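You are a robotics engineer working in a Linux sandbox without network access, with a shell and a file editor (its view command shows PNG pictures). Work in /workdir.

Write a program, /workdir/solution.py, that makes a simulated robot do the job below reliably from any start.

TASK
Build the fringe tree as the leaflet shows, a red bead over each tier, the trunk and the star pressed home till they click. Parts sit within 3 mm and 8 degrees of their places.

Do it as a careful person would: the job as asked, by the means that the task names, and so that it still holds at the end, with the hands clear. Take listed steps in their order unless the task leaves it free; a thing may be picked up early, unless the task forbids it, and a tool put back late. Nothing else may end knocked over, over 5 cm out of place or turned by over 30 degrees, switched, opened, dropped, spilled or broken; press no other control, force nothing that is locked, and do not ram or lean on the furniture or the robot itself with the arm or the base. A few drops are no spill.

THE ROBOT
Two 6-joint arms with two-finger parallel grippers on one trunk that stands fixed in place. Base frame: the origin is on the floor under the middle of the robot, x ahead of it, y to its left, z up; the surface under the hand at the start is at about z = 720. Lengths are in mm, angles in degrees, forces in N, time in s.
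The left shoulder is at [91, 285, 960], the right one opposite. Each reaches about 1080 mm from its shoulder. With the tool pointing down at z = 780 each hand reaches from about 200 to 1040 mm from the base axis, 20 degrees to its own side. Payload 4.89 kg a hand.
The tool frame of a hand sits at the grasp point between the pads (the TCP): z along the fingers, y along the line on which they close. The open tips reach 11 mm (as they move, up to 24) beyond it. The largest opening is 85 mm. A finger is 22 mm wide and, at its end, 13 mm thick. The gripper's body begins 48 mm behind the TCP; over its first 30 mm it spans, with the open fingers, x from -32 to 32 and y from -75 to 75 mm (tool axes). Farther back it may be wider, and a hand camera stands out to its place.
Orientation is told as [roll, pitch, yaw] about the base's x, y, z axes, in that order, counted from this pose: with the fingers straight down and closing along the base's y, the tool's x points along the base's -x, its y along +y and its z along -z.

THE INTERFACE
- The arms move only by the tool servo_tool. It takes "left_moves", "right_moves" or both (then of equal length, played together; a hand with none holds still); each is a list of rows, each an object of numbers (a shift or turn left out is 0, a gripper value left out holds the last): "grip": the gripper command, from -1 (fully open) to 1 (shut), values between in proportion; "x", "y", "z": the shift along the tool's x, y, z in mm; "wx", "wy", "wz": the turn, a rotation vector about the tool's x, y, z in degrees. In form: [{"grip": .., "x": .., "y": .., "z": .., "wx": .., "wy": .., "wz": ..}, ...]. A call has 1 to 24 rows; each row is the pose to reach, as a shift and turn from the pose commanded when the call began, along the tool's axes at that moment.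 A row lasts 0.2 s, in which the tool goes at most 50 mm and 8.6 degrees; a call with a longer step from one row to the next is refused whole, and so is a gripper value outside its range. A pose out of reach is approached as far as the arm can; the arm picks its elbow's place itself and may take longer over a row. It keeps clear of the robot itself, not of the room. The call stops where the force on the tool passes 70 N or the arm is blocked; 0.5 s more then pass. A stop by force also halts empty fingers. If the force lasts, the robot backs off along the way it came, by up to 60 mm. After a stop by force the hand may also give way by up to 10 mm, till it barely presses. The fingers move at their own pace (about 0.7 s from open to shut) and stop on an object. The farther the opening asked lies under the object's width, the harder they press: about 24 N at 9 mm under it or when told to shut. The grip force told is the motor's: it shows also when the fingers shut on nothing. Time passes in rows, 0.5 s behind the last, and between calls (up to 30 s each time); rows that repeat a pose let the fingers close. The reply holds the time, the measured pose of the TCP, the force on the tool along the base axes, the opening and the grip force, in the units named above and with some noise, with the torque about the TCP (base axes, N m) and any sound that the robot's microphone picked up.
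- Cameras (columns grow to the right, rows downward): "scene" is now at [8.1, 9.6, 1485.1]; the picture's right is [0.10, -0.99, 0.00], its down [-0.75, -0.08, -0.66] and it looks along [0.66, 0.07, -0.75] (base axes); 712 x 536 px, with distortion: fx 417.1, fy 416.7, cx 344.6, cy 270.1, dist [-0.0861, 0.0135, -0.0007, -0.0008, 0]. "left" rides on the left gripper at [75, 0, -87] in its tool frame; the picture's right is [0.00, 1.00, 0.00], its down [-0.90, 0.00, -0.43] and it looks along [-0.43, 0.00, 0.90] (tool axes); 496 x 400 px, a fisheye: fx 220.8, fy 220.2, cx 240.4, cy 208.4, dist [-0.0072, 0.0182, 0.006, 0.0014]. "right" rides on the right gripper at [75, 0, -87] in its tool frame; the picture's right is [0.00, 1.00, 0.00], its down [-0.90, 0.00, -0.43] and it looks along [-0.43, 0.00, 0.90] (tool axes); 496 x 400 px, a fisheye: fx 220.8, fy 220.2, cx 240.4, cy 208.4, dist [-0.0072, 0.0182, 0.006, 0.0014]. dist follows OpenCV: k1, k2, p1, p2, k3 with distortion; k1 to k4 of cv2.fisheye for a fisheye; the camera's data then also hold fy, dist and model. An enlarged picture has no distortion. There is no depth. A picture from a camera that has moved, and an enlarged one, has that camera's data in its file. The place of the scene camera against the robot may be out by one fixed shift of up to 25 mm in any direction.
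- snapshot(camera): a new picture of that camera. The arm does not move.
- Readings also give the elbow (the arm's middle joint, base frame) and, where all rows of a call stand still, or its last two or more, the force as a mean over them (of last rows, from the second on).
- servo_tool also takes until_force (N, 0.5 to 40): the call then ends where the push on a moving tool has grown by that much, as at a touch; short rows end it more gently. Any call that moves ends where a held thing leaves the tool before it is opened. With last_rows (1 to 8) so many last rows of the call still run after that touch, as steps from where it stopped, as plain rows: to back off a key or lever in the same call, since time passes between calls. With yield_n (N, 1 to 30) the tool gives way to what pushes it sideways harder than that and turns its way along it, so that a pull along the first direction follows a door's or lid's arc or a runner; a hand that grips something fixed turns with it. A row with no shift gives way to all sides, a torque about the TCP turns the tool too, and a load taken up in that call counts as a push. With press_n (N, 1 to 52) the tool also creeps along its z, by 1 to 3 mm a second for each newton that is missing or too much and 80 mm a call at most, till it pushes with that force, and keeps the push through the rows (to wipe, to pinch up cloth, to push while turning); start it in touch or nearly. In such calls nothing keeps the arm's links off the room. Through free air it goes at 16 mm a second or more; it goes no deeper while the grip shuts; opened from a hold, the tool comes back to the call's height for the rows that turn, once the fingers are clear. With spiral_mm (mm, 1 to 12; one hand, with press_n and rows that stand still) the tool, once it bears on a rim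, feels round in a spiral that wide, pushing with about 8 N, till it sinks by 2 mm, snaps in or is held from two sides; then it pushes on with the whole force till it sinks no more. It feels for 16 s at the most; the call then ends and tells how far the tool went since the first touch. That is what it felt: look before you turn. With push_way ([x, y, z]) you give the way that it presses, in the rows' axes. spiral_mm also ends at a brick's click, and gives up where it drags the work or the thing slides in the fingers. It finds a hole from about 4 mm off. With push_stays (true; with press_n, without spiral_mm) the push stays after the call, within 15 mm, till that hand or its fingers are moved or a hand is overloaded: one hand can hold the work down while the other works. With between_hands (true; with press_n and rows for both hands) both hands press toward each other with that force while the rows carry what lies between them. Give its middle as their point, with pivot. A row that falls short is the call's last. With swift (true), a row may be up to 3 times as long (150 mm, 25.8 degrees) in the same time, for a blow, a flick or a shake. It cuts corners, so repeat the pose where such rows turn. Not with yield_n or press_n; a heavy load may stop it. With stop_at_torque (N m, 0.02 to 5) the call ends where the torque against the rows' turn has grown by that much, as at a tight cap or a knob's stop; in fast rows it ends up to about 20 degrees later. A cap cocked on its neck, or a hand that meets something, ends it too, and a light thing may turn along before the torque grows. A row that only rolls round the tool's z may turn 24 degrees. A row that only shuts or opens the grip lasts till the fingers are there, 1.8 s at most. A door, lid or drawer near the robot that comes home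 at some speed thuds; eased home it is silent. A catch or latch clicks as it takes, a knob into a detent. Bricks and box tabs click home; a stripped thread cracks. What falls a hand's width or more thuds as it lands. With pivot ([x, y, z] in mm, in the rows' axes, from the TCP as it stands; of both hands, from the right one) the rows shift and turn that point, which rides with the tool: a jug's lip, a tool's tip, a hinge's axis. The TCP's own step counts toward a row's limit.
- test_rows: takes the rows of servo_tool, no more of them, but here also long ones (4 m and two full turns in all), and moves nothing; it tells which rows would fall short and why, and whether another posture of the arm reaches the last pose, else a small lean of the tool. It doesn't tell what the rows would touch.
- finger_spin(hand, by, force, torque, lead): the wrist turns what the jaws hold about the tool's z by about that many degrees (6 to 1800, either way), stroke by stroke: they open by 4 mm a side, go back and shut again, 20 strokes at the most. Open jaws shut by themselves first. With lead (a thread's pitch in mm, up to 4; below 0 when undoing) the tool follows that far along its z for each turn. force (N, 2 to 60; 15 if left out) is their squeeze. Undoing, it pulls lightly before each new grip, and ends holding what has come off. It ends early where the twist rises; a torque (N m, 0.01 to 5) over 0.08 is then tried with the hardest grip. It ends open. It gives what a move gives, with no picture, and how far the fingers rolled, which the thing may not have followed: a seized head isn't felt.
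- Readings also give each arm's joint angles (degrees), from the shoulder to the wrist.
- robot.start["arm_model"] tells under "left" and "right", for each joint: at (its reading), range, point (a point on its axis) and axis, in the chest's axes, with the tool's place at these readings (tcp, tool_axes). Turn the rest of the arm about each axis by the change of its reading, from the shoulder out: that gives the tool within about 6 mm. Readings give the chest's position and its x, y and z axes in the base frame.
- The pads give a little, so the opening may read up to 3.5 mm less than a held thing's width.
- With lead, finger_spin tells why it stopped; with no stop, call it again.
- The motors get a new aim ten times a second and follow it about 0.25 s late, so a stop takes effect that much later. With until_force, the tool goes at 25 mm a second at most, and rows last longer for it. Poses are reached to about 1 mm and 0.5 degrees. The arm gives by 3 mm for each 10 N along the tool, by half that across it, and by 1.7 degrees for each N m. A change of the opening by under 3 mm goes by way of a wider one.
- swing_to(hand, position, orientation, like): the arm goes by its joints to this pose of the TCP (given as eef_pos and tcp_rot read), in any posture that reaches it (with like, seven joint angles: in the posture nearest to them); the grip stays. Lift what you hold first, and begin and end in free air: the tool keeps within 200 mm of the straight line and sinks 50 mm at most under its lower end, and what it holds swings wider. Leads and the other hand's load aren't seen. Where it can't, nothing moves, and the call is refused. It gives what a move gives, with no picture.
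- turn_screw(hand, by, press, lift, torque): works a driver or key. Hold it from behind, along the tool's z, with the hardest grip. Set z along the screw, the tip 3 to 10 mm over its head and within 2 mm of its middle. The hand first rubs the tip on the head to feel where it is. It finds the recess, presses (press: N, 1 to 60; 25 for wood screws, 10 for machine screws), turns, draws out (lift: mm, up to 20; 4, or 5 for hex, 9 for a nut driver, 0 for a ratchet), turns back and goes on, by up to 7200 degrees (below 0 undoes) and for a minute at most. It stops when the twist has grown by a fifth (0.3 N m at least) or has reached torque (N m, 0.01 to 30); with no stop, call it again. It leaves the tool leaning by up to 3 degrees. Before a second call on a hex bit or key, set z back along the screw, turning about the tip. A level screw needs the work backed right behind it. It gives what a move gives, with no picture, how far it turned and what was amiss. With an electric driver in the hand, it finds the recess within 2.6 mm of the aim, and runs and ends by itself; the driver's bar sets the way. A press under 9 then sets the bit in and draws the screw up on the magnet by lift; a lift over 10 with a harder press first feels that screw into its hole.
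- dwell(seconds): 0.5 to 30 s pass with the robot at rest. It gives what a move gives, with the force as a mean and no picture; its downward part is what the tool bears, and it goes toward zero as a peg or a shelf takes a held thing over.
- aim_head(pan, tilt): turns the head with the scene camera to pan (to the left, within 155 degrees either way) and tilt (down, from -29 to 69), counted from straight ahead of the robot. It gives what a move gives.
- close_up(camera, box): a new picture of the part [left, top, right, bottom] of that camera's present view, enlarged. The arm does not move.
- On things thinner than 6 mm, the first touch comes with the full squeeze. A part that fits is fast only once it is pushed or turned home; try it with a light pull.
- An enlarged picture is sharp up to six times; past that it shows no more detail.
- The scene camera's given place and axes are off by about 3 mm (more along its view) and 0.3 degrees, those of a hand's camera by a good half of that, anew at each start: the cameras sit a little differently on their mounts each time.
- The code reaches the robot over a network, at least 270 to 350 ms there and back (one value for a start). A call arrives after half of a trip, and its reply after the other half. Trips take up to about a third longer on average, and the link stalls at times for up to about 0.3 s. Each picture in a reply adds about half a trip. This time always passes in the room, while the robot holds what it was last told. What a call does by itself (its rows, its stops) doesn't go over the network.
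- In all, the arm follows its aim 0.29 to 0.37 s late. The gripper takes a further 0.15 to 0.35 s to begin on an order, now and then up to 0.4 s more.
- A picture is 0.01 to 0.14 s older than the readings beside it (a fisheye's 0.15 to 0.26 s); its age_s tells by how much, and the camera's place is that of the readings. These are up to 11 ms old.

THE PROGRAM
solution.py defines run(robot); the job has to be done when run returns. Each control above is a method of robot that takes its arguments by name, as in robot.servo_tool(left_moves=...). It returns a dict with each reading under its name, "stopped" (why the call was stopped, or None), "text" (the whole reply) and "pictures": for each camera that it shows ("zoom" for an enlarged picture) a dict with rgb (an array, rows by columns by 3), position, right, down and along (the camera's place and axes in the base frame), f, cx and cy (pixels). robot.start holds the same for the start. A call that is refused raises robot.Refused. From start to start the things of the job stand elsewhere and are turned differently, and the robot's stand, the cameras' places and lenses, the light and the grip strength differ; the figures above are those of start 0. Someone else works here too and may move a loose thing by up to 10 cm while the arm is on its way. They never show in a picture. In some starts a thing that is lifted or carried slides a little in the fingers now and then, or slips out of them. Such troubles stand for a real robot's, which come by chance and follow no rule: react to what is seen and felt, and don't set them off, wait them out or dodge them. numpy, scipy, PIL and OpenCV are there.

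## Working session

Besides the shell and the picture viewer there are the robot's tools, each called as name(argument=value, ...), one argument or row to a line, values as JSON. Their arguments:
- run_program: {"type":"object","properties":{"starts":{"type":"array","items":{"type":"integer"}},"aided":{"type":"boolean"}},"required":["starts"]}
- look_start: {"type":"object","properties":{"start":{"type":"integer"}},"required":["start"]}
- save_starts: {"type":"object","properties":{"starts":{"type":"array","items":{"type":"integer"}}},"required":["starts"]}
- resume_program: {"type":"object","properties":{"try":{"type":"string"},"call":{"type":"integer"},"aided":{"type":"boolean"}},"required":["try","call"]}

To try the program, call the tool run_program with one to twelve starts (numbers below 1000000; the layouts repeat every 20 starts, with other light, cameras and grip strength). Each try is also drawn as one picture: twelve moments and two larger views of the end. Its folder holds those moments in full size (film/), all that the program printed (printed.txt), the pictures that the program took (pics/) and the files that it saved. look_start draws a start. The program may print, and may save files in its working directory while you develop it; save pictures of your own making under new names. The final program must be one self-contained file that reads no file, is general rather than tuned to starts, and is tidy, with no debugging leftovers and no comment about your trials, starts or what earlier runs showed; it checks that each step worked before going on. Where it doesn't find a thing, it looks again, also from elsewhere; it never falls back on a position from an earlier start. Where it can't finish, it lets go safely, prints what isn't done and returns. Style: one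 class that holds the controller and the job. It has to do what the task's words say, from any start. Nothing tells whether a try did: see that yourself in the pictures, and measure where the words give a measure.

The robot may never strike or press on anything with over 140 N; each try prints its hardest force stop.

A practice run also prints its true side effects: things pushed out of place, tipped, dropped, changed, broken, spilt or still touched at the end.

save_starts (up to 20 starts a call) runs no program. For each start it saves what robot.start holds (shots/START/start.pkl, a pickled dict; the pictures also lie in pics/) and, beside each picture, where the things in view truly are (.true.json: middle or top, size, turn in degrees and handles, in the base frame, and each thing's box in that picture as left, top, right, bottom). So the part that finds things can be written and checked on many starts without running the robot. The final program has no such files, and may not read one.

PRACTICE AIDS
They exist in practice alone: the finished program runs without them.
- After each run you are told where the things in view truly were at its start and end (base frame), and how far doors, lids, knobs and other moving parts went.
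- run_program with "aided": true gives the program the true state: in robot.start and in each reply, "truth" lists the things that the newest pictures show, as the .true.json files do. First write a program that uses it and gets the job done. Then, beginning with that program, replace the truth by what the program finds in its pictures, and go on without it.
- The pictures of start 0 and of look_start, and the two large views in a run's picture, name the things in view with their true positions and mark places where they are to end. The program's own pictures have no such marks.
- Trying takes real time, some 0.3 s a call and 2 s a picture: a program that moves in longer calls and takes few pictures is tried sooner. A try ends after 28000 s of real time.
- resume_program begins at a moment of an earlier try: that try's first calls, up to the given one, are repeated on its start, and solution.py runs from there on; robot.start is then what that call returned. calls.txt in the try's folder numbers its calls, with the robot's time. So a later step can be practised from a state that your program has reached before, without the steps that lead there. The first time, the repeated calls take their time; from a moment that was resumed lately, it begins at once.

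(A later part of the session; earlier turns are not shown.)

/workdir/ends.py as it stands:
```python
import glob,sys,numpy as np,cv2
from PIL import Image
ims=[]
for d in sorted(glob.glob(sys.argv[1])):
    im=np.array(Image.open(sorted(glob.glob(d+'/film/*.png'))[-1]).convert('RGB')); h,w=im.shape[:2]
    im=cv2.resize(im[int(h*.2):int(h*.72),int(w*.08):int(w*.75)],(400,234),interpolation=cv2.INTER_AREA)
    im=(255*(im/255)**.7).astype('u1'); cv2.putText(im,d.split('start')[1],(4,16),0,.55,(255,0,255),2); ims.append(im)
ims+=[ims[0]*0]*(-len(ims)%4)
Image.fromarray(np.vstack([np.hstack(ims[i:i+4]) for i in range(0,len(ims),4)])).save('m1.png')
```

View /workdir/m1.png

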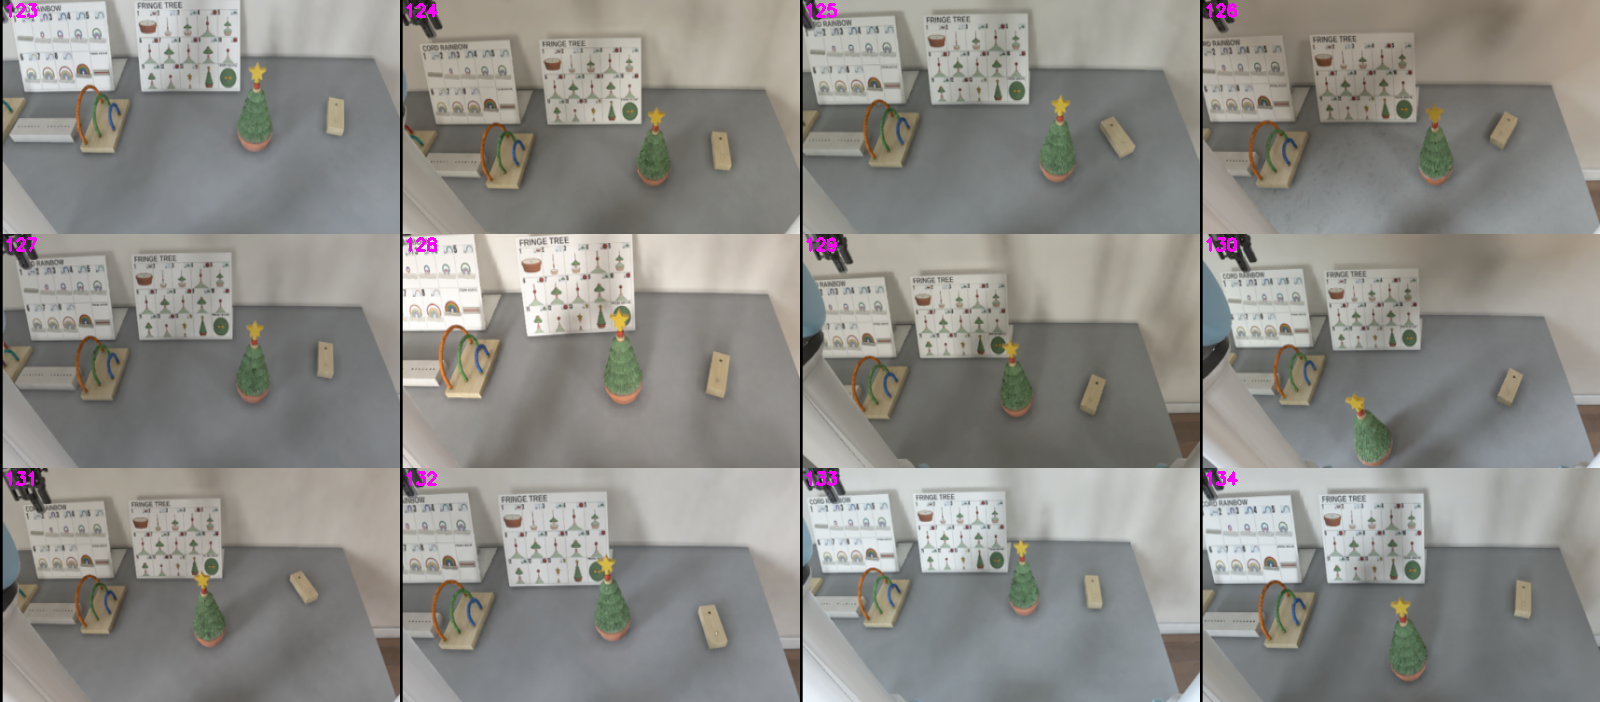

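run_program(
  starts=[135,136,137,138,139,140,141,142,51309,270412,683701,904517],
)

```text
start 135: the program ran to its end; ended at 693 s after 327 calls; force stops 0; side effects: none; picture: runs/033_start135/film.png
truly, at the start (base frame, mm): tree stand middle [656.0, 86.0, 743.0], turned 66.0 degrees; largest fringe tier middle [857.0, -8.0, 744.0], turned 117.0 degrees; spacer bead middle [506.0, 111.0, 727.0], turned 149.0 degrees; large fringe tier middle [681.0, 269.0, 742.0], turned 132.0 degrees; spacer bead middle [459.0, 106.0, 727.0], turned -118.0 degrees; medium fringe tier middle [454.0, -28.0, 740.0], turned -131.0 degrees; spacer bead middle [670.0, 412.0, 727.0], turned -9.0 degrees; small fringe tier middle [570.0, 420.0, 738.0], turned -14.0 degrees; spacer bead middle [479.0, 152.0, 727.0], turned 87.0 degrees; smallest fringe tier middle [752.0, -170.0, 736.0], turned -79.0 degrees; spacer bead middle [441.0, 252.0, 727.0], turned 149.0 degrees; tree trunk middle [586.0, -230.0, 832.0], turned -122.0 degrees; wooden star middle [518.0, -188.0, 779.0], turned -122.0 degrees; tree leaflet middle [879.0, 360.0, 853.0], turned -90.0 degrees; trunk holder middle [552.0, -209.0, 740.0], turned -122.0 degrees; blue cord arch middle [615.0, 621.0, 770.0], turned 0.0 degrees
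truly, at the end (base frame, mm): tree stand middle [656.0, 87.0, 743.0], turned 66.0 degrees; largest fringe tier middle [656.0, 87.0, 794.0], turned 137.0 degrees; spacer bead middle [656.0, 88.0, 853.0], turned 160.0 degrees; large fringe tier middle [655.0, 87.0, 823.0], turned 133.0 degrees; spacer bead middle [656.0, 87.0, 880.0], turned -118.0 degrees; medium fringe tier middle [656.0, 88.0, 852.0], turned -171.0 degrees; spacer bead middle [655.0, 88.0, 933.0], turned -28.0 degrees; small fringe tier middle [656.0, 88.0, 881.0], turned -14.0 degrees; spacer bead middle [656.0, 88.0, 826.0], turned 110.0 degrees; smallest fringe tier middle [656.0, 88.0, 910.0], turned -78.0 degrees; spacer bead middle [656.0, 88.0, 907.0], turned 156.0 degrees; tree trunk middle [656.0, 87.0, 848.0], turned -101.0 degrees; wooden star middle [656.0, 87.0, 973.0], turned -90.0 degrees; orange cord arch middle [615.0, 709.0, 798.0], turned 0.0 degrees; green cord arch middle [615.0, 665.0, 784.0], turned 0.0 degrees; blue cord arch middle [615.0, 621.0, 770.0], turned 0.0 degrees

start 136: the program ran to its end; ended at 685 s after 323 calls; force stops 0; side effects: none; picture: runs/033_start136/film.png
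truly, at the start (base frame, mm): tree stand middle [534.0, 22.0, 743.0], turned 10.0 degrees; largest fringe tier middle [782.0, -67.0, 744.0], turned 34.0 degrees; spacer bead middle [356.0, -94.0, 727.0], turned -65.0 degrees; large fringe tier middle [360.0, 397.0, 742.0], turned 171.0 degrees; spacer bead middle [651.0, 84.0, 727.0], turned 86.0 degrees; medium fringe tier middle [329.0, 23.0, 740.0], turned -68.0 degrees; spacer bead middle [606.0, 433.0, 727.0], turned -106.0 degrees; small fringe tier middle [560.0, 286.0, 738.0], turned 58.0 degrees; spacer bead middle [320.0, 246.0, 727.0], turned 48.0 degrees; smallest fringe tier middle [373.0, -255.0, 736.0], turned 120.0 degrees; spacer bead middle [368.0, 184.0, 727.0], turned -66.0 degrees; tree trunk middle [688.0, -276.0, 832.0], turned -117.0 degrees; wooden star middle [616.0, -240.0, 779.0], turned -117.0 degrees; tree leaflet middle [825.0, 347.0, 853.0], turned -88.0 degrees; trunk holder middle [652.0, -258.0, 740.0], turned -117.0 degrees; blue cord arch middle [565.0, 571.0, 770.0], turned 0.0 degrees
truly, at the end (base frame, mm): tree stand middle [534.0, 21.0, 743.0], turned 10.0 degrees; largest fringe tier middle [534.0, 21.0, 794.0], turned 33.0 degrees; spacer bead middle [534.0, 21.0, 826.0], turned -53.0 degrees; large fringe tier middle [534.0, 21.0, 823.0], turned 170.0 degrees; spacer bead middle [534.0, 21.0, 933.0], turned 108.0 degrees; medium fringe tier middle [534.0, 21.0, 852.0], turned -69.0 degrees; spacer bead middle [534.0, 21.0, 907.0], turned -105.0 degrees; small fringe tier middle [534.0, 21.0, 881.0], turned 50.0 degrees; spacer bead middle [534.0, 21.0, 880.0], turned 36.0 degrees; smallest fringe tier middle [534.0, 22.0, 910.0], turned 120.0 degrees; spacer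 bead middle [534.0, 21.0, 853.0], turned -39.0 degrees; tree trunk middle [534.0, 21.0, 848.0], turned -106.0 degrees; wooden star middle [534.0, 21.0, 973.0], turned -90.0 degrees; orange cord arch middle [565.0, 659.0, 798.0], turned 0.0 degrees; green cord arch middle [565.0, 615.0, 784.0], turned 0.0 degrees; blue cord arch middle [565.0, 571.0, 770.0], turned 0.0 degrees

start 137: the program ran to its end; ended at 883 s after 397 calls; force stops 0; side effects: none; picture: runs/033_start137/film.png
truly, at the start (base frame, mm): tree stand middle [590.0, 101.0, 743.0], turned -89.0 degrees; largest fringe tier middle [766.0, -41.0, 744.0], turned 125.0 degrees; spacer bead middle [446.0, 333.0, 727.0], turned 28.0 degrees; large fringe tier middle [563.0, 266.0, 742.0], turned -13.0 degrees; spacer bead middle [430.0, 106.0, 727.0], turned -175.0 degrees; medium fringe tier middle [556.0, -80.0, 740.0], turned 49.0 degrees; spacer bead middle [452.0, -56.0, 727.0], turned 137.0 degrees; small fringe tier middle [695.0, 427.0, 738.0], turned -28.0 degrees; spacer bead middle [346.0, 434.0, 727.0], turned -98.0 degrees; smallest fringe tier middle [384.0, -228.0, 736.0], turned 41.0 degrees; spacer bead middle [728.0, 267.0, 727.0], turned -93.0 degrees; tree trunk middle [698.0, -247.0, 832.0], turned -65.0 degrees; wooden star middle [626.0, -281.0, 779.0], turned -65.0 degrees; trunk holder middle [662.0, -264.0, 740.0], turned -65.0 degrees; tree leaflet middle [879.0, 360.0, 853.0], turned -90.0 degrees; blue cord arch middle [615.0, 621.0, 770.0], turned 0.0 degrees
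truly, at the end (base frame, mm): tree stand middle [590.0, 100.0, 743.0], turned -89.0 degrees; largest fringe tier middle [590.0, 100.0, 794.0], turned 125.0 degrees; spacer bead middle [590.0, 100.0, 907.0], turned 63.0 degrees; large fringe tier middle [590.0, 100.0, 823.0], turned -12.0 degrees; spacer bead middle [590.0, 100.0, 826.0], turned -176.0 degrees; medium fringe tier middle [590.0, 101.0, 852.0], turned 50.0 degrees; spacer bead middle [590.0, 100.0, 880.0], turned 108.0 degrees; small fringe tier middle [590.0, 100.0, 881.0], turned -27.0 degrees; spacer bead middle [590.0, 100.0, 933.0], turned -98.0 degrees; smallest fringe tier middle [590.0, 101.0, 910.0], turned -177.0 degrees; spacer bead middle [590.0, 100.0, 853.0], turned -109.0 degrees; tree trunk middle [590.0, 100.0, 848.0], turned -86.0 degrees; wooden star middle [590.0, 100.0, 973.0], turned -91.0 degrees; orange cord arch middle [615.0, 709.0, 798.0], turned 0.0 degrees; green cord arch middle [615.0, 665.0, 784.0], turned 0.0 degrees; blue cord arch middle [615.0, 621.0, 770.0], turned 0.0 degrees
the bead slipped out of the fingers
the bead rests otherwise than it seemed to
the smallest tier slipped out of the fingers
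the smallest tier slipped out of the fingers

start 138: the program ran to its end; ended at 661 s after 318 calls; force stops 0; side effects: none; picture: runs/033_start138/film.png
truly, at the start (base frame, mm): tree stand middle [437.0, 95.0, 743.0], turned -125.0 degrees; largest fringe tier middle [420.0, -277.0, 744.0], turned -71.0 degrees; spacer bead middle [583.0, 180.0, 727.0], turned -68.0 degrees; large fringe tier middle [569.0, 292.0, 742.0], turned 93.0 degrees; spacer bead middle [684.0, 181.0, 727.0], turned -81.0 degrees; medium fringe tier middle [791.0, 21.0, 740.0], turned 83.0 degrees; spacer bead middle [427.0, 212.0, 727.0], turned -39.0 degrees; small fringe tier middle [353.0, 410.0, 738.0], turned 116.0 degrees; spacer bead middle [571.0, 59.0, 727.0], turned -177.0 degrees; smallest fringe tier middle [592.0, -240.0, 736.0], turned -154.0 degrees; spacer bead middle [472.0, 433.0, 727.0], turned 176.0 degrees; tree trunk middle [614.0, -87.0, 832.0], turned -59.0 degrees; wooden star middle [545.0, -128.0, 779.0], turned -59.0 degrees; tree leaflet middle [819.0, 425.0, 853.0], turned -93.0 degrees; trunk holder middle [579.0, -107.0, 740.0], turned -59.0 degrees; blue cord arch middle [565.0, 621.0, 770.0], turned 0.0 degrees
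truly, at the end (base frame, mm): tree stand middle [436.0, 95.0, 743.0], turned -125.0 degrees; largest fringe tier middle [436.0, 95.0, 794.0], turned -68.0 degrees; spacer bead middle [437.0, 95.0, 853.0], turned -55.0 degrees; large fringe tier middle [436.0, 95.0, 823.0], turned 64.0 degrees; spacer bead middle [437.0, 95.0, 907.0], turned -79.0 degrees; medium fringe tier middle [436.0, 95.0, 852.0], turned 84.0 degrees; spacer bead middle [437.0, 95.0, 826.0], turned -38.0 degrees; small fringe tier middle [437.0, 95.0, 881.0], turned 109.0 degrees; spacer bead middle [437.0, 95.0, 880.0], turned -178.0 degrees; smallest fringe tier middle [437.0, 95.0, 910.0], turned -154.0 degrees; spacer bead middle [437.0, 94.0, 933.0], turned 176.0 degrees; tree trunk middle [436.0, 95.0, 848.0], turned -90.0 degrees; wooden star middle [436.0, 95.0, 973.0], turned -90.0 degrees; orange cord arch middle [565.0, 709.0, 798.0], turned 0.0 degrees; green cord arch middle [565.0, 665.0, 784.0], turned 0.0 degrees; blue cord arch middle [565.0, 621.0, 770.0], turned 0.0 degrees

start 139: the program ran to its end; ended at 696 s after 333 calls; force stops 0; side effects: none; picture: runs/033_start139/film.png
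truly, at the start (base frame, mm): tree stand middle [381.0, 103.0, 743.0], turned -110.0 degrees; largest fringe tier middle [723.0, -108.0, 744.0], turned -142.0 degrees; spacer bead middle [491.0, 10.0, 727.0], turned 88.0 degrees; large fringe tier middle [597.0, 170.0, 742.0], turned 135.0 degrees; spacer bead middle [390.0, 267.0, 727.0], turned -54.0 degrees; medium fringe tier middle [458.0, -107.0, 740.0], turned 125.0 degrees; spacer bead middle [655.0, 352.0, 727.0], turned -68.0 degrees; small fringe tier middle [302.0, 307.0, 738.0], turned -45.0 degrees; spacer bead middle [482.0, 219.0, 727.0], turned 176.0 degrees; smallest fringe tier middle [438.0, -333.0, 736.0], turned 171.0 degrees; spacer bead middle [477.0, 380.0, 727.0], turned -99.0 degrees; tree trunk middle [615.0, -276.0, 832.0], turned -59.0 degrees; wooden star middle [546.0, -317.0, 779.0], turned -59.0 degrees; trunk holder middle [580.0, -297.0, 740.0], turned -59.0 degrees; blue cord arch middle [565.0, 521.0, 770.0], turned 0.0 degrees; green cord arch middle [565.0, 565.0, 784.0], turned 0.0 degrees
truly, at the end (base frame, mm): tree stand middle [380.0, 103.0, 743.0], turned -110.0 degrees; largest fringe tier middle [381.0, 103.0, 794.0], turned -132.0 degrees; spacer bead middle [380.0, 103.0, 826.0], turned 90.0 degrees; large fringe tier middle [381.0, 104.0, 823.0], turned 75.0 degrees; spacer bead middle [381.0, 103.0, 880.0], turned -55.0 degrees; medium fringe tier middle [381.0, 103.0, 852.0], turned 135.0 degrees; spacer bead middle [381.0, 103.0, 933.0], turned -170.0 degrees; small fringe tier middle [381.0, 103.0, 881.0], turned -45.0 degrees; spacer bead middle [380.0, 103.0, 853.0], turned 147.0 degrees; smallest fringe tier middle [380.0, 104.0, 910.0], turned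 171.0 degrees; spacer bead middle [380.0, 102.0, 907.0], turned -100.0 degrees; tree trunk middle [380.0, 103.0, 848.0], turned -80.0 degrees; wooden star middle [380.0, 103.0, 973.0], turned -90.0 degrees; orange cord arch middle [565.0, 609.0, 798.0], turned 0.0 degrees; green cord arch middle [565.0, 565.0, 784.0], turned 0.0 degrees; blue cord arch middle [565.0, 521.0, 770.0], turned 0.0 degrees

start 140: the program ran to its end; ended at 705 s after 346 calls; force stops 0; side effects: none; picture: runs/033_start140/film.png
truly, at the start (base frame, mm): tree stand middle [543.0, 151.0, 743.0], turned 165.0 degrees; largest fringe tier middle [713.0, 34.0, 744.0], turned 86.0 degrees; spacer bead middle [562.0, 281.0, 727.0], turned -162.0 degrees; large fringe tier middle [723.0, 221.0, 742.0], turned 47.0 degrees; spacer bead middle [437.0, 297.0, 727.0], turned 3.0 degrees; medium fringe tier middle [453.0, -21.0, 740.0], turned -76.0 degrees; spacer bead middle [753.0, 436.0, 727.0], turned -37.0 degrees; small fringe tier middle [635.0, 418.0, 738.0], turned 132.0 degrees; spacer bead middle [524.0, 406.0, 727.0], turned 92.0 degrees; smallest fringe tier middle [401.0, -136.0, 736.0], turned -179.0 degrees; spacer bead middle [513.0, 351.0, 727.0], turned 69.0 degrees; tree trunk middle [826.0, -186.0, 832.0], turned -64.0 degrees; wooden star middle [754.0, -221.0, 779.0], turned -64.0 degrees; blue cord arch middle [665.0, 621.0, 770.0], turned 0.0 degrees; green cord arch middle [665.0, 665.0, 784.0], turned 0.0 degrees; tree leaflet middle [929.0, 360.0, 853.0], turned -90.0 degrees
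truly, at the end (base frame, mm): tree stand middle [544.0, 151.0, 743.0], turned 165.0 degrees; largest fringe tier middle [544.0, 150.0, 794.0], turned 91.0 degrees; spacer bead middle [545.0, 151.0, 826.0], turned -149.0 degrees; large fringe tier middle [545.0, 151.0, 823.0], turned 37.0 degrees; spacer bead middle [545.0, 151.0, 853.0], turned 2.0 degrees; medium fringe tier middle [545.0, 151.0, 852.0], turned -77.0 degrees; spacer bead middle [544.0, 150.0, 933.0], turned -93.0 degrees; small fringe tier middle [544.0, 150.0, 881.0], turned 82.0 degrees; spacer bead middle [544.0, 150.0, 907.0], turned 43.0 degrees; smallest fringe tier middle [544.0, 151.0, 910.0], turned -180.0 degrees; spacer bead middle [545.0, 151.0, 880.0], turned 108.0 degrees; tree trunk middle [544.0, 151.0, 848.0], turned 10.0 degrees; wooden star middle [544.0, 151.0, 973.0], turned -90.0 degrees; orange cord arch middle [665.0, 709.0, 798.0], turned 0.0 degrees; green cord arch middle [665.0, 665.0, 784.0], turned 0.0 degrees; blue cord arch middle [665.0, 621.0, 770.0], turned 0.0 degrees
the bead did not reach its seat

start 141: the program ran to its end; ended at 717 s after 328 calls; force stops 0; side effects: none; picture: runs/033_start141/film.png
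truly, at the start (base frame, mm): tree stand middle [582.0, -63.0, 743.0], turned -172.0 degrees; largest fringe tier middle [865.0, -71.0, 744.0], turned 62.0 degrees; spacer bead middle [522.0, 124.0, 727.0], turned -34.0 degrees; large fringe tier middle [618.0, 139.0, 742.0], turned -172.0 degrees; spacer bead middle [465.0, 69.0, 727.0], turned -37.0 degrees; medium fringe tier middle [336.0, -102.0, 740.0], turned -14.0 degrees; spacer bead middle [500.0, 301.0, 727.0], turned -133.0 degrees; small fringe tier middle [682.0, 301.0, 738.0], turned -172.0 degrees; spacer bead middle [483.0, 200.0, 727.0], turned -14.0 degrees; smallest fringe tier middle [473.0, -219.0, 736.0], turned 21.0 degrees; spacer bead middle [462.0, 135.0, 727.0], turned 65.0 degrees; tree trunk middle [656.0, -308.0, 832.0], turned -97.0 degrees; wooden star middle [576.0, -298.0, 779.0], turned -97.0 degrees; trunk holder middle [616.0, -303.0, 740.0], turned -97.0 degrees; tree leaflet middle [879.0, 260.0, 853.0], turned -90.0 degrees; blue cord arch middle [615.0, 521.0, 770.0], turned 0.0 degrees
truly, at the end (base frame, mm): tree stand middle [583.0, -63.0, 743.0], turned -172.0 degrees; largest fringe tier middle [584.0, -63.0, 794.0], turned 62.0 degrees; spacer bead middle [584.0, -63.0, 853.0], turned -28.0 degrees; large fringe tier middle [584.0, -63.0, 823.0], turned -170.0 degrees; spacer bead middle [584.0, -63.0, 826.0], turned -35.0 degrees; medium fringe tier middle [583.0, -63.0, 852.0], turned -14.0 degrees; spacer bead middle [584.0, -63.0, 933.0], turned -56.0 degrees; small fringe tier middle [583.0, -63.0, 881.0], turned 158.0 degrees; spacer bead middle [583.0, -62.0, 907.0], turned -14.0 degrees; smallest fringe tier middle [583.0, -63.0, 910.0], turned 21.0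 degrees; spacer bead middle [583.0, -62.0, 880.0], turned 136.0 degrees; tree trunk middle [583.0, -63.0, 848.0], turned -108.0 degrees; wooden star middle [583.0, -63.0, 973.0], turned -89.0 degrees; orange cord arch middle [615.0, 609.0, 798.0], turned 0.0 degrees; green cord arch middle [615.0, 565.0, 784.0], turned 0.0 degrees; blue cord arch middle [615.0, 521.0, 770.0], turned 0.0 degrees
the bead is not where it was

start 142: the program ran to its end; ended at 676 s after 324 calls; force stops 0; side effects: none; picture: runs/033_start142/film.png
truly, at the start (base frame, mm): tree stand middle [533.0, 101.0, 743.0], turned 72.0 degrees; largest fringe tier middle [787.0, -120.0, 744.0], turned -97.0 degrees; spacer bead middle [769.0, -17.0, 727.0], turned -29.0 degrees; large fringe tier middle [719.0, 140.0, 742.0], turned 41.0 degrees; spacer bead middle [743.0, 396.0, 727.0], turned 159.0 degrees; medium fringe tier middle [613.0, -144.0, 740.0], turned 132.0 degrees; spacer bead middle [658.0, -40.0, 727.0], turned -145.0 degrees; small fringe tier middle [668.0, 298.0, 738.0], turned -174.0 degrees; spacer bead middle [472.0, 223.0, 727.0], turned 26.0 degrees; smallest fringe tier middle [425.0, -246.0, 736.0], turned -98.0 degrees; spacer bead middle [553.0, 370.0, 727.0], turned 46.0 degrees; tree trunk middle [666.0, -331.0, 832.0], turned -56.0 degrees; wooden star middle [600.0, -376.0, 779.0], turned -56.0 degrees; trunk holder middle [633.0, -353.0, 740.0], turned -56.0 degrees; tree leaflet middle [929.0, 260.0, 853.0], turned -90.0 degrees; blue cord arch middle [665.0, 521.0, 770.0], turned 0.0 degrees
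truly, at the end (base frame, mm): tree stand middle [533.0, 101.0, 743.0], turned 72.0 degrees; largest fringe tier middle [534.0, 101.0, 794.0], turned -97.0 degrees; spacer bead middle [533.0, 100.0, 880.0], turned -31.0 degrees; large fringe tier middle [533.0, 101.0, 823.0], turned 12.0 degrees; spacer bead middle [533.0, 101.0, 933.0], turned 154.0 degrees; medium fringe tier middle [534.0, 101.0, 852.0], turned 132.0 degrees; spacer bead middle [533.0, 101.0, 853.0], turned -138.0 degrees; small fringe tier middle [533.0, 100.0, 881.0], turned 134.0 degrees; spacer bead middle [533.0, 101.0, 826.0], turned 33.0 degrees; smallest fringe tier middle [534.0, 101.0, 910.0], turned -100.0 degrees; spacer bead middle [534.0, 101.0, 907.0], turned 5.0 degrees; tree trunk middle [533.0, 101.0, 848.0], turned -86.0 degrees; wooden star middle [533.0, 101.0, 973.0], turned -90.0 degrees; orange cord arch middle [665.0, 609.0, 798.0], turned 0.0 degrees; green cord arch middle [665.0, 565.0, 784.0], turned 0.0 degrees; blue cord arch middle [665.0, 521.0, 770.0], turned 0.0 degrees

start 51309: the program ran to its end; ended at 670 s after 318 calls; force stops 0; side effects: none; picture: runs/033_start51309/film.png
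truly, at the start (base frame, mm): tree stand middle [525.0, 100.0, 743.0], turned -90.0 degrees; largest fringe tier middle [713.0, 13.0, 744.0], turned -81.0 degrees; spacer bead middle [339.0, 302.0, 727.0], turned -52.0 degrees; large fringe tier middle [621.0, 256.0, 742.0], turned 111.0 degrees; spacer bead middle [306.0, 201.0, 727.0], turned -38.0 degrees; medium fringe tier middle [454.0, -51.0, 740.0], turned 146.0 degrees; spacer bead middle [370.0, 106.0, 727.0], turned -124.0 degrees; small fringe tier middle [380.0, 437.0, 738.0], turned -140.0 degrees; spacer bead middle [434.0, 302.0, 727.0], turned -165.0 degrees; smallest fringe tier middle [283.0, -131.0, 736.0], turned 123.0 degrees; spacer bead middle [467.0, 216.0, 727.0], turned -163.0 degrees; tree trunk middle [589.0, -222.0, 832.0], turned -116.0 degrees; wooden star middle [517.0, -187.0, 779.0], turned -116.0 degrees; trunk holder middle [553.0, -205.0, 740.0], turned -116.0 degrees; tree leaflet middle [829.0, 360.0, 853.0], turned -90.0 degrees
truly, at the end (base frame, mm): tree stand middle [525.0, 100.0, 743.0], turned -90.0 degrees; largest fringe tier middle [525.0, 101.0, 794.0], turned -81.0 degrees; spacer bead middle [525.0, 101.0, 933.0], turned -42.0 degrees; large fringe tier middle [525.0, 100.0, 823.0], turned 61.0 degrees; spacer bead middle [525.0, 101.0, 907.0], turned -26.0 degrees; medium fringe tier middle [525.0, 101.0, 852.0], turned 147.0 degrees; spacer bead middle [525.0, 100.0, 853.0], turned -133.0 degrees; small fringe tier middle [525.0, 100.0, 881.0], turned -148.0 degrees; spacer bead middle [525.0, 100.0, 880.0], turned -114.0 degrees; smallest fringe tier middle [525.0, 101.0, 910.0], turned 123.0 degrees; spacer bead middle [525.0, 101.0, 826.0], turned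 -159.0 degrees; tree trunk middle [525.0, 100.0, 848.0], turned -96.0 degrees; wooden star middle [525.0, 100.0, 973.0], turned -90.0 degrees; orange cord arch middle [565.0, 709.0, 798.0], turned 0.0 degrees; green cord arch middle [565.0, 665.0, 784.0], turned 0.0 degrees; blue cord arch middle [565.0, 621.0, 770.0], turned 0.0 degrees

start 270412: the program ran to its end; ended at 704 s after 343 calls; force stops 0; side effects: none; picture: runs/033_start270412/film.png
truly, at the start (base frame, mm): tree stand middle [598.0, 110.0, 743.0], turned 6.0 degrees; largest fringe tier middle [581.0, -105.0, 744.0], turned -90.0 degrees; spacer bead middle [733.0, 150.0, 727.0], turned -40.0 degrees; large fringe tier middle [376.0, 375.0, 742.0], turned -33.0 degrees; spacer bead middle [457.0, 129.0, 727.0], turned -43.0 degrees; medium fringe tier middle [303.0, -125.0, 740.0], turned -116.0 degrees; spacer bead middle [449.0, -56.0, 727.0], turned -98.0 degrees; small fringe tier middle [631.0, 353.0, 738.0], turned -118.0 degrees; spacer bead middle [521.0, 336.0, 727.0], turned 67.0 degrees; smallest fringe tier middle [891.0, -134.0, 736.0], turned -45.0 degrees; spacer bead middle [478.0, 180.0, 727.0], turned -99.0 degrees; tree trunk middle [631.0, -243.0, 832.0], turned -81.0 degrees; wooden star middle [552.0, -255.0, 779.0], turned -81.0 degrees; trunk holder middle [591.0, -249.0, 740.0], turned -81.0 degrees; tree leaflet middle [867.0, 348.0, 853.0], turned -89.0 degrees
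truly, at the end (base frame, mm): tree stand middle [598.0, 111.0, 743.0], turned 6.0 degrees; largest fringe tier middle [598.0, 111.0, 794.0], turned -81.0 degrees; spacer bead middle [598.0, 110.0, 880.0], turned -156.0 degrees; large fringe tier middle [598.0, 111.0, 823.0], turned -29.0 degrees; spacer bead middle [598.0, 111.0, 853.0], turned -47.0 degrees; medium fringe tier middle [598.0, 111.0, 852.0], turned -116.0 degrees; spacer bead middle [599.0, 110.0, 907.0], turned -165.0 degrees; small fringe tier middle [598.0, 111.0, 881.0], turned -148.0 degrees; spacer bead middle [598.0, 111.0, 933.0], turned 65.0 degrees; smallest fringe tier middle [598.0, 111.0, 910.0], turned -46.0 degrees; spacer bead middle [598.0, 111.0, 826.0], turned -103.0 degrees; tree trunk middle [598.0, 111.0, 848.0], turned -82.0 degrees; wooden star middle [598.0, 111.0, 973.0], turned -90.0 degrees; orange cord arch middle [615.0, 709.0, 798.0], turned 0.0 degrees; green cord arch middle [615.0, 665.0, 784.0], turned 0.0 degrees; blue cord arch middle [615.0, 621.0, 770.0], turned 0.0 degrees

start 683701: the program ran to its end; ended at 687 s after 308 calls; force stops 0; side effects: none; picture: runs/033_start683701/film.png
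truly, at the start (base frame, mm): tree stand middle [582.0, -63.0, 743.0], turned -172.0 degrees; largest fringe tier middle [865.0, -71.0, 744.0], turned 62.0 degrees; spacer bead middle [522.0, 124.0, 727.0], turned -34.0 degrees; large fringe tier middle [618.0, 139.0, 742.0], turned -172.0 degrees; spacer bead middle [465.0, 69.0, 727.0], turned -37.0 degrees; medium fringe tier middle [336.0, -102.0, 740.0], turned -14.0 degrees; spacer bead middle [500.0, 301.0, 727.0], turned -133.0 degrees; small fringe tier middle [682.0, 301.0, 738.0], turned -172.0 degrees; spacer bead middle [483.0, 200.0, 727.0], turned -14.0 degrees; smallest fringe tier middle [473.0, -219.0, 736.0], turned 21.0 degrees; spacer bead middle [462.0, 135.0, 727.0], turned 65.0 degrees; tree trunk middle [656.0, -308.0, 832.0], turned -97.0 degrees; wooden star middle [576.0, -298.0, 779.0], turned -97.0 degrees; tree leaflet middle [879.0, 260.0, 853.0], turned -90.0 degrees; trunk holder middle [616.0, -303.0, 740.0], turned -97.0 degrees; blue cord arch middle [615.0, 521.0, 770.0], turned 0.0 degrees
truly, at the end (base frame, mm): tree stand middle [581.0, -63.0, 743.0], turned -172.0 degrees; largest fringe tier middle [582.0, -63.0, 794.0], turned 61.0 degrees; spacer bead middle [582.0, -63.0, 853.0], turned -33.0 degrees; large fringe tier middle [582.0, -63.0, 823.0], turned -172.0 degrees; spacer bead middle [582.0, -63.0, 826.0], turned -37.0 degrees; medium fringe tier middle [581.0, -63.0, 852.0], turned -14.0 degrees; spacer bead middle [582.0, -63.0, 933.0], turned -55.0 degrees; small fringe tier middle [581.0, -63.0, 881.0], turned 158.0 degrees; spacer bead middle [582.0, -63.0, 907.0], turned -13.0 degrees; smallest fringe tier middle [582.0, -63.0, 910.0], turned 21.0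 degrees; spacer bead middle [582.0, -63.0, 880.0], turned 136.0 degrees; tree trunk middle [581.0, -63.0, 848.0], turned -109.0 degrees; wooden star middle [581.0, -63.0, 973.0], turned -90.0 degrees; orange cord arch middle [615.0, 609.0, 798.0], turned 0.0 degrees; green cord arch middle [615.0, 565.0, 784.0], turned 0.0 degrees; blue cord arch middle [615.0, 521.0, 770.0], turned 0.0 degrees

start 904517: the program ran to its end; ended at 661 s after 318 calls; force stops 0; side effects: none; picture: runs/033_start904517/film.png
truly, at the start (base frame, mm): tree stand middle [590.0, 100.0, 743.0], turned -89.0 degrees; largest fringe tier middle [766.0, -41.0, 744.0], turned 125.0 degrees; spacer bead middle [446.0, 333.0, 727.0], turned 28.0 degrees; large fringe tier middle [564.0, 266.0, 742.0], turned -13.0 degrees; spacer bead middle [430.0, 106.0, 727.0], turned -175.0 degrees; medium fringe tier middle [556.0, -81.0, 740.0], turned 49.0 degrees; spacer bead middle [452.0, -56.0, 727.0], turned 137.0 degrees; small fringe tier middle [695.0, 427.0, 738.0], turned -28.0 degrees; spacer bead middle [346.0, 434.0, 727.0], turned -98.0 degrees; smallest fringe tier middle [384.0, -229.0, 736.0], turned 41.0 degrees; spacer bead middle [729.0, 266.0, 727.0], turned -93.0 degrees; tree trunk middle [698.0, -247.0, 832.0], turned -65.0 degrees; wooden star middle [626.0, -281.0, 779.0], turned -65.0 degrees; trunk holder middle [662.0, -264.0, 740.0], turned -65.0 degrees; tree leaflet middle [879.0, 360.0, 853.0], turned -90.0 degrees; blue cord arch middle [615.0, 621.0, 770.0], turned 0.0 degrees
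truly, at the end (base frame, mm): tree stand middle [590.0, 101.0, 743.0], turned -89.0 degrees; largest fringe tier middle [591.0, 101.0, 794.0], turned 125.0 degrees; spacer bead middle [591.0, 100.0, 907.0], turned 33.0 degrees; large fringe tier middle [591.0, 101.0, 823.0], turned -13.0 degrees; spacer bead middle [590.0, 101.0, 826.0], turned -178.0 degrees; medium fringe tier middle [590.0, 101.0, 852.0], turned 49.0 degrees; spacer bead middle [591.0, 101.0, 880.0], turned 104.0 degrees; small fringe tier middle [591.0, 101.0, 881.0], turned -69.0 degrees; spacer bead middle [590.0, 100.0, 933.0], turned -101.0 degrees; smallest fringe tier middle [590.0, 101.0, 910.0], turned 41.0 degrees; spacer bead middle [590.0, 101.0, 853.0], turned -106.0 degrees; tree trunk middle [590.0, 101.0, 848.0], turned -86.0 degrees; wooden star middle [590.0, 101.0, 973.0], turned -90.0 degrees; orange cord arch middle [615.0, 709.0, 798.0], turned 0.0 degrees; green cord arch middle [615.0, 665.0, 784.0], turned 0.0 degrees; blue cord arch middle [615.0, 621.0, 770.0], turned 0.0 degrees
```

```bash
cd /workdir && md5sum solution.py core.py core_v11.py && wc -l solution.py && python ends.py 'runs/033*' ; ls -la m*.png; ls runs | tail -30
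```

```text
ee7eff8a723dce5951863eef0b830594  solution.py
ee7eff8a723dce5951863eef0b830594  core.py
ee7eff8a723dce5951863eef0b830594  core_v11.py
1447 solution.py
-rw-r--r-- 1 agent agent 1005705 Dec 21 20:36 m1.png
-rw-r--r-- 1 agent agent  523529 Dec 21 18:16 m2.png
031_start112
031_start121
031_start2
031_start5
031_start6
031_start7
032_start123
032_start124
032_start125
032_start126
032_start127
032_start128
032_start129
032_start130
032_start131
032_start132
032_start133
032_start134
033_start135
033_start136
033_start137
033_start138
033_start139
033_start140
033_start141
033_start142
033_start270412
033_start51309
033_start683701
033_start904517
```

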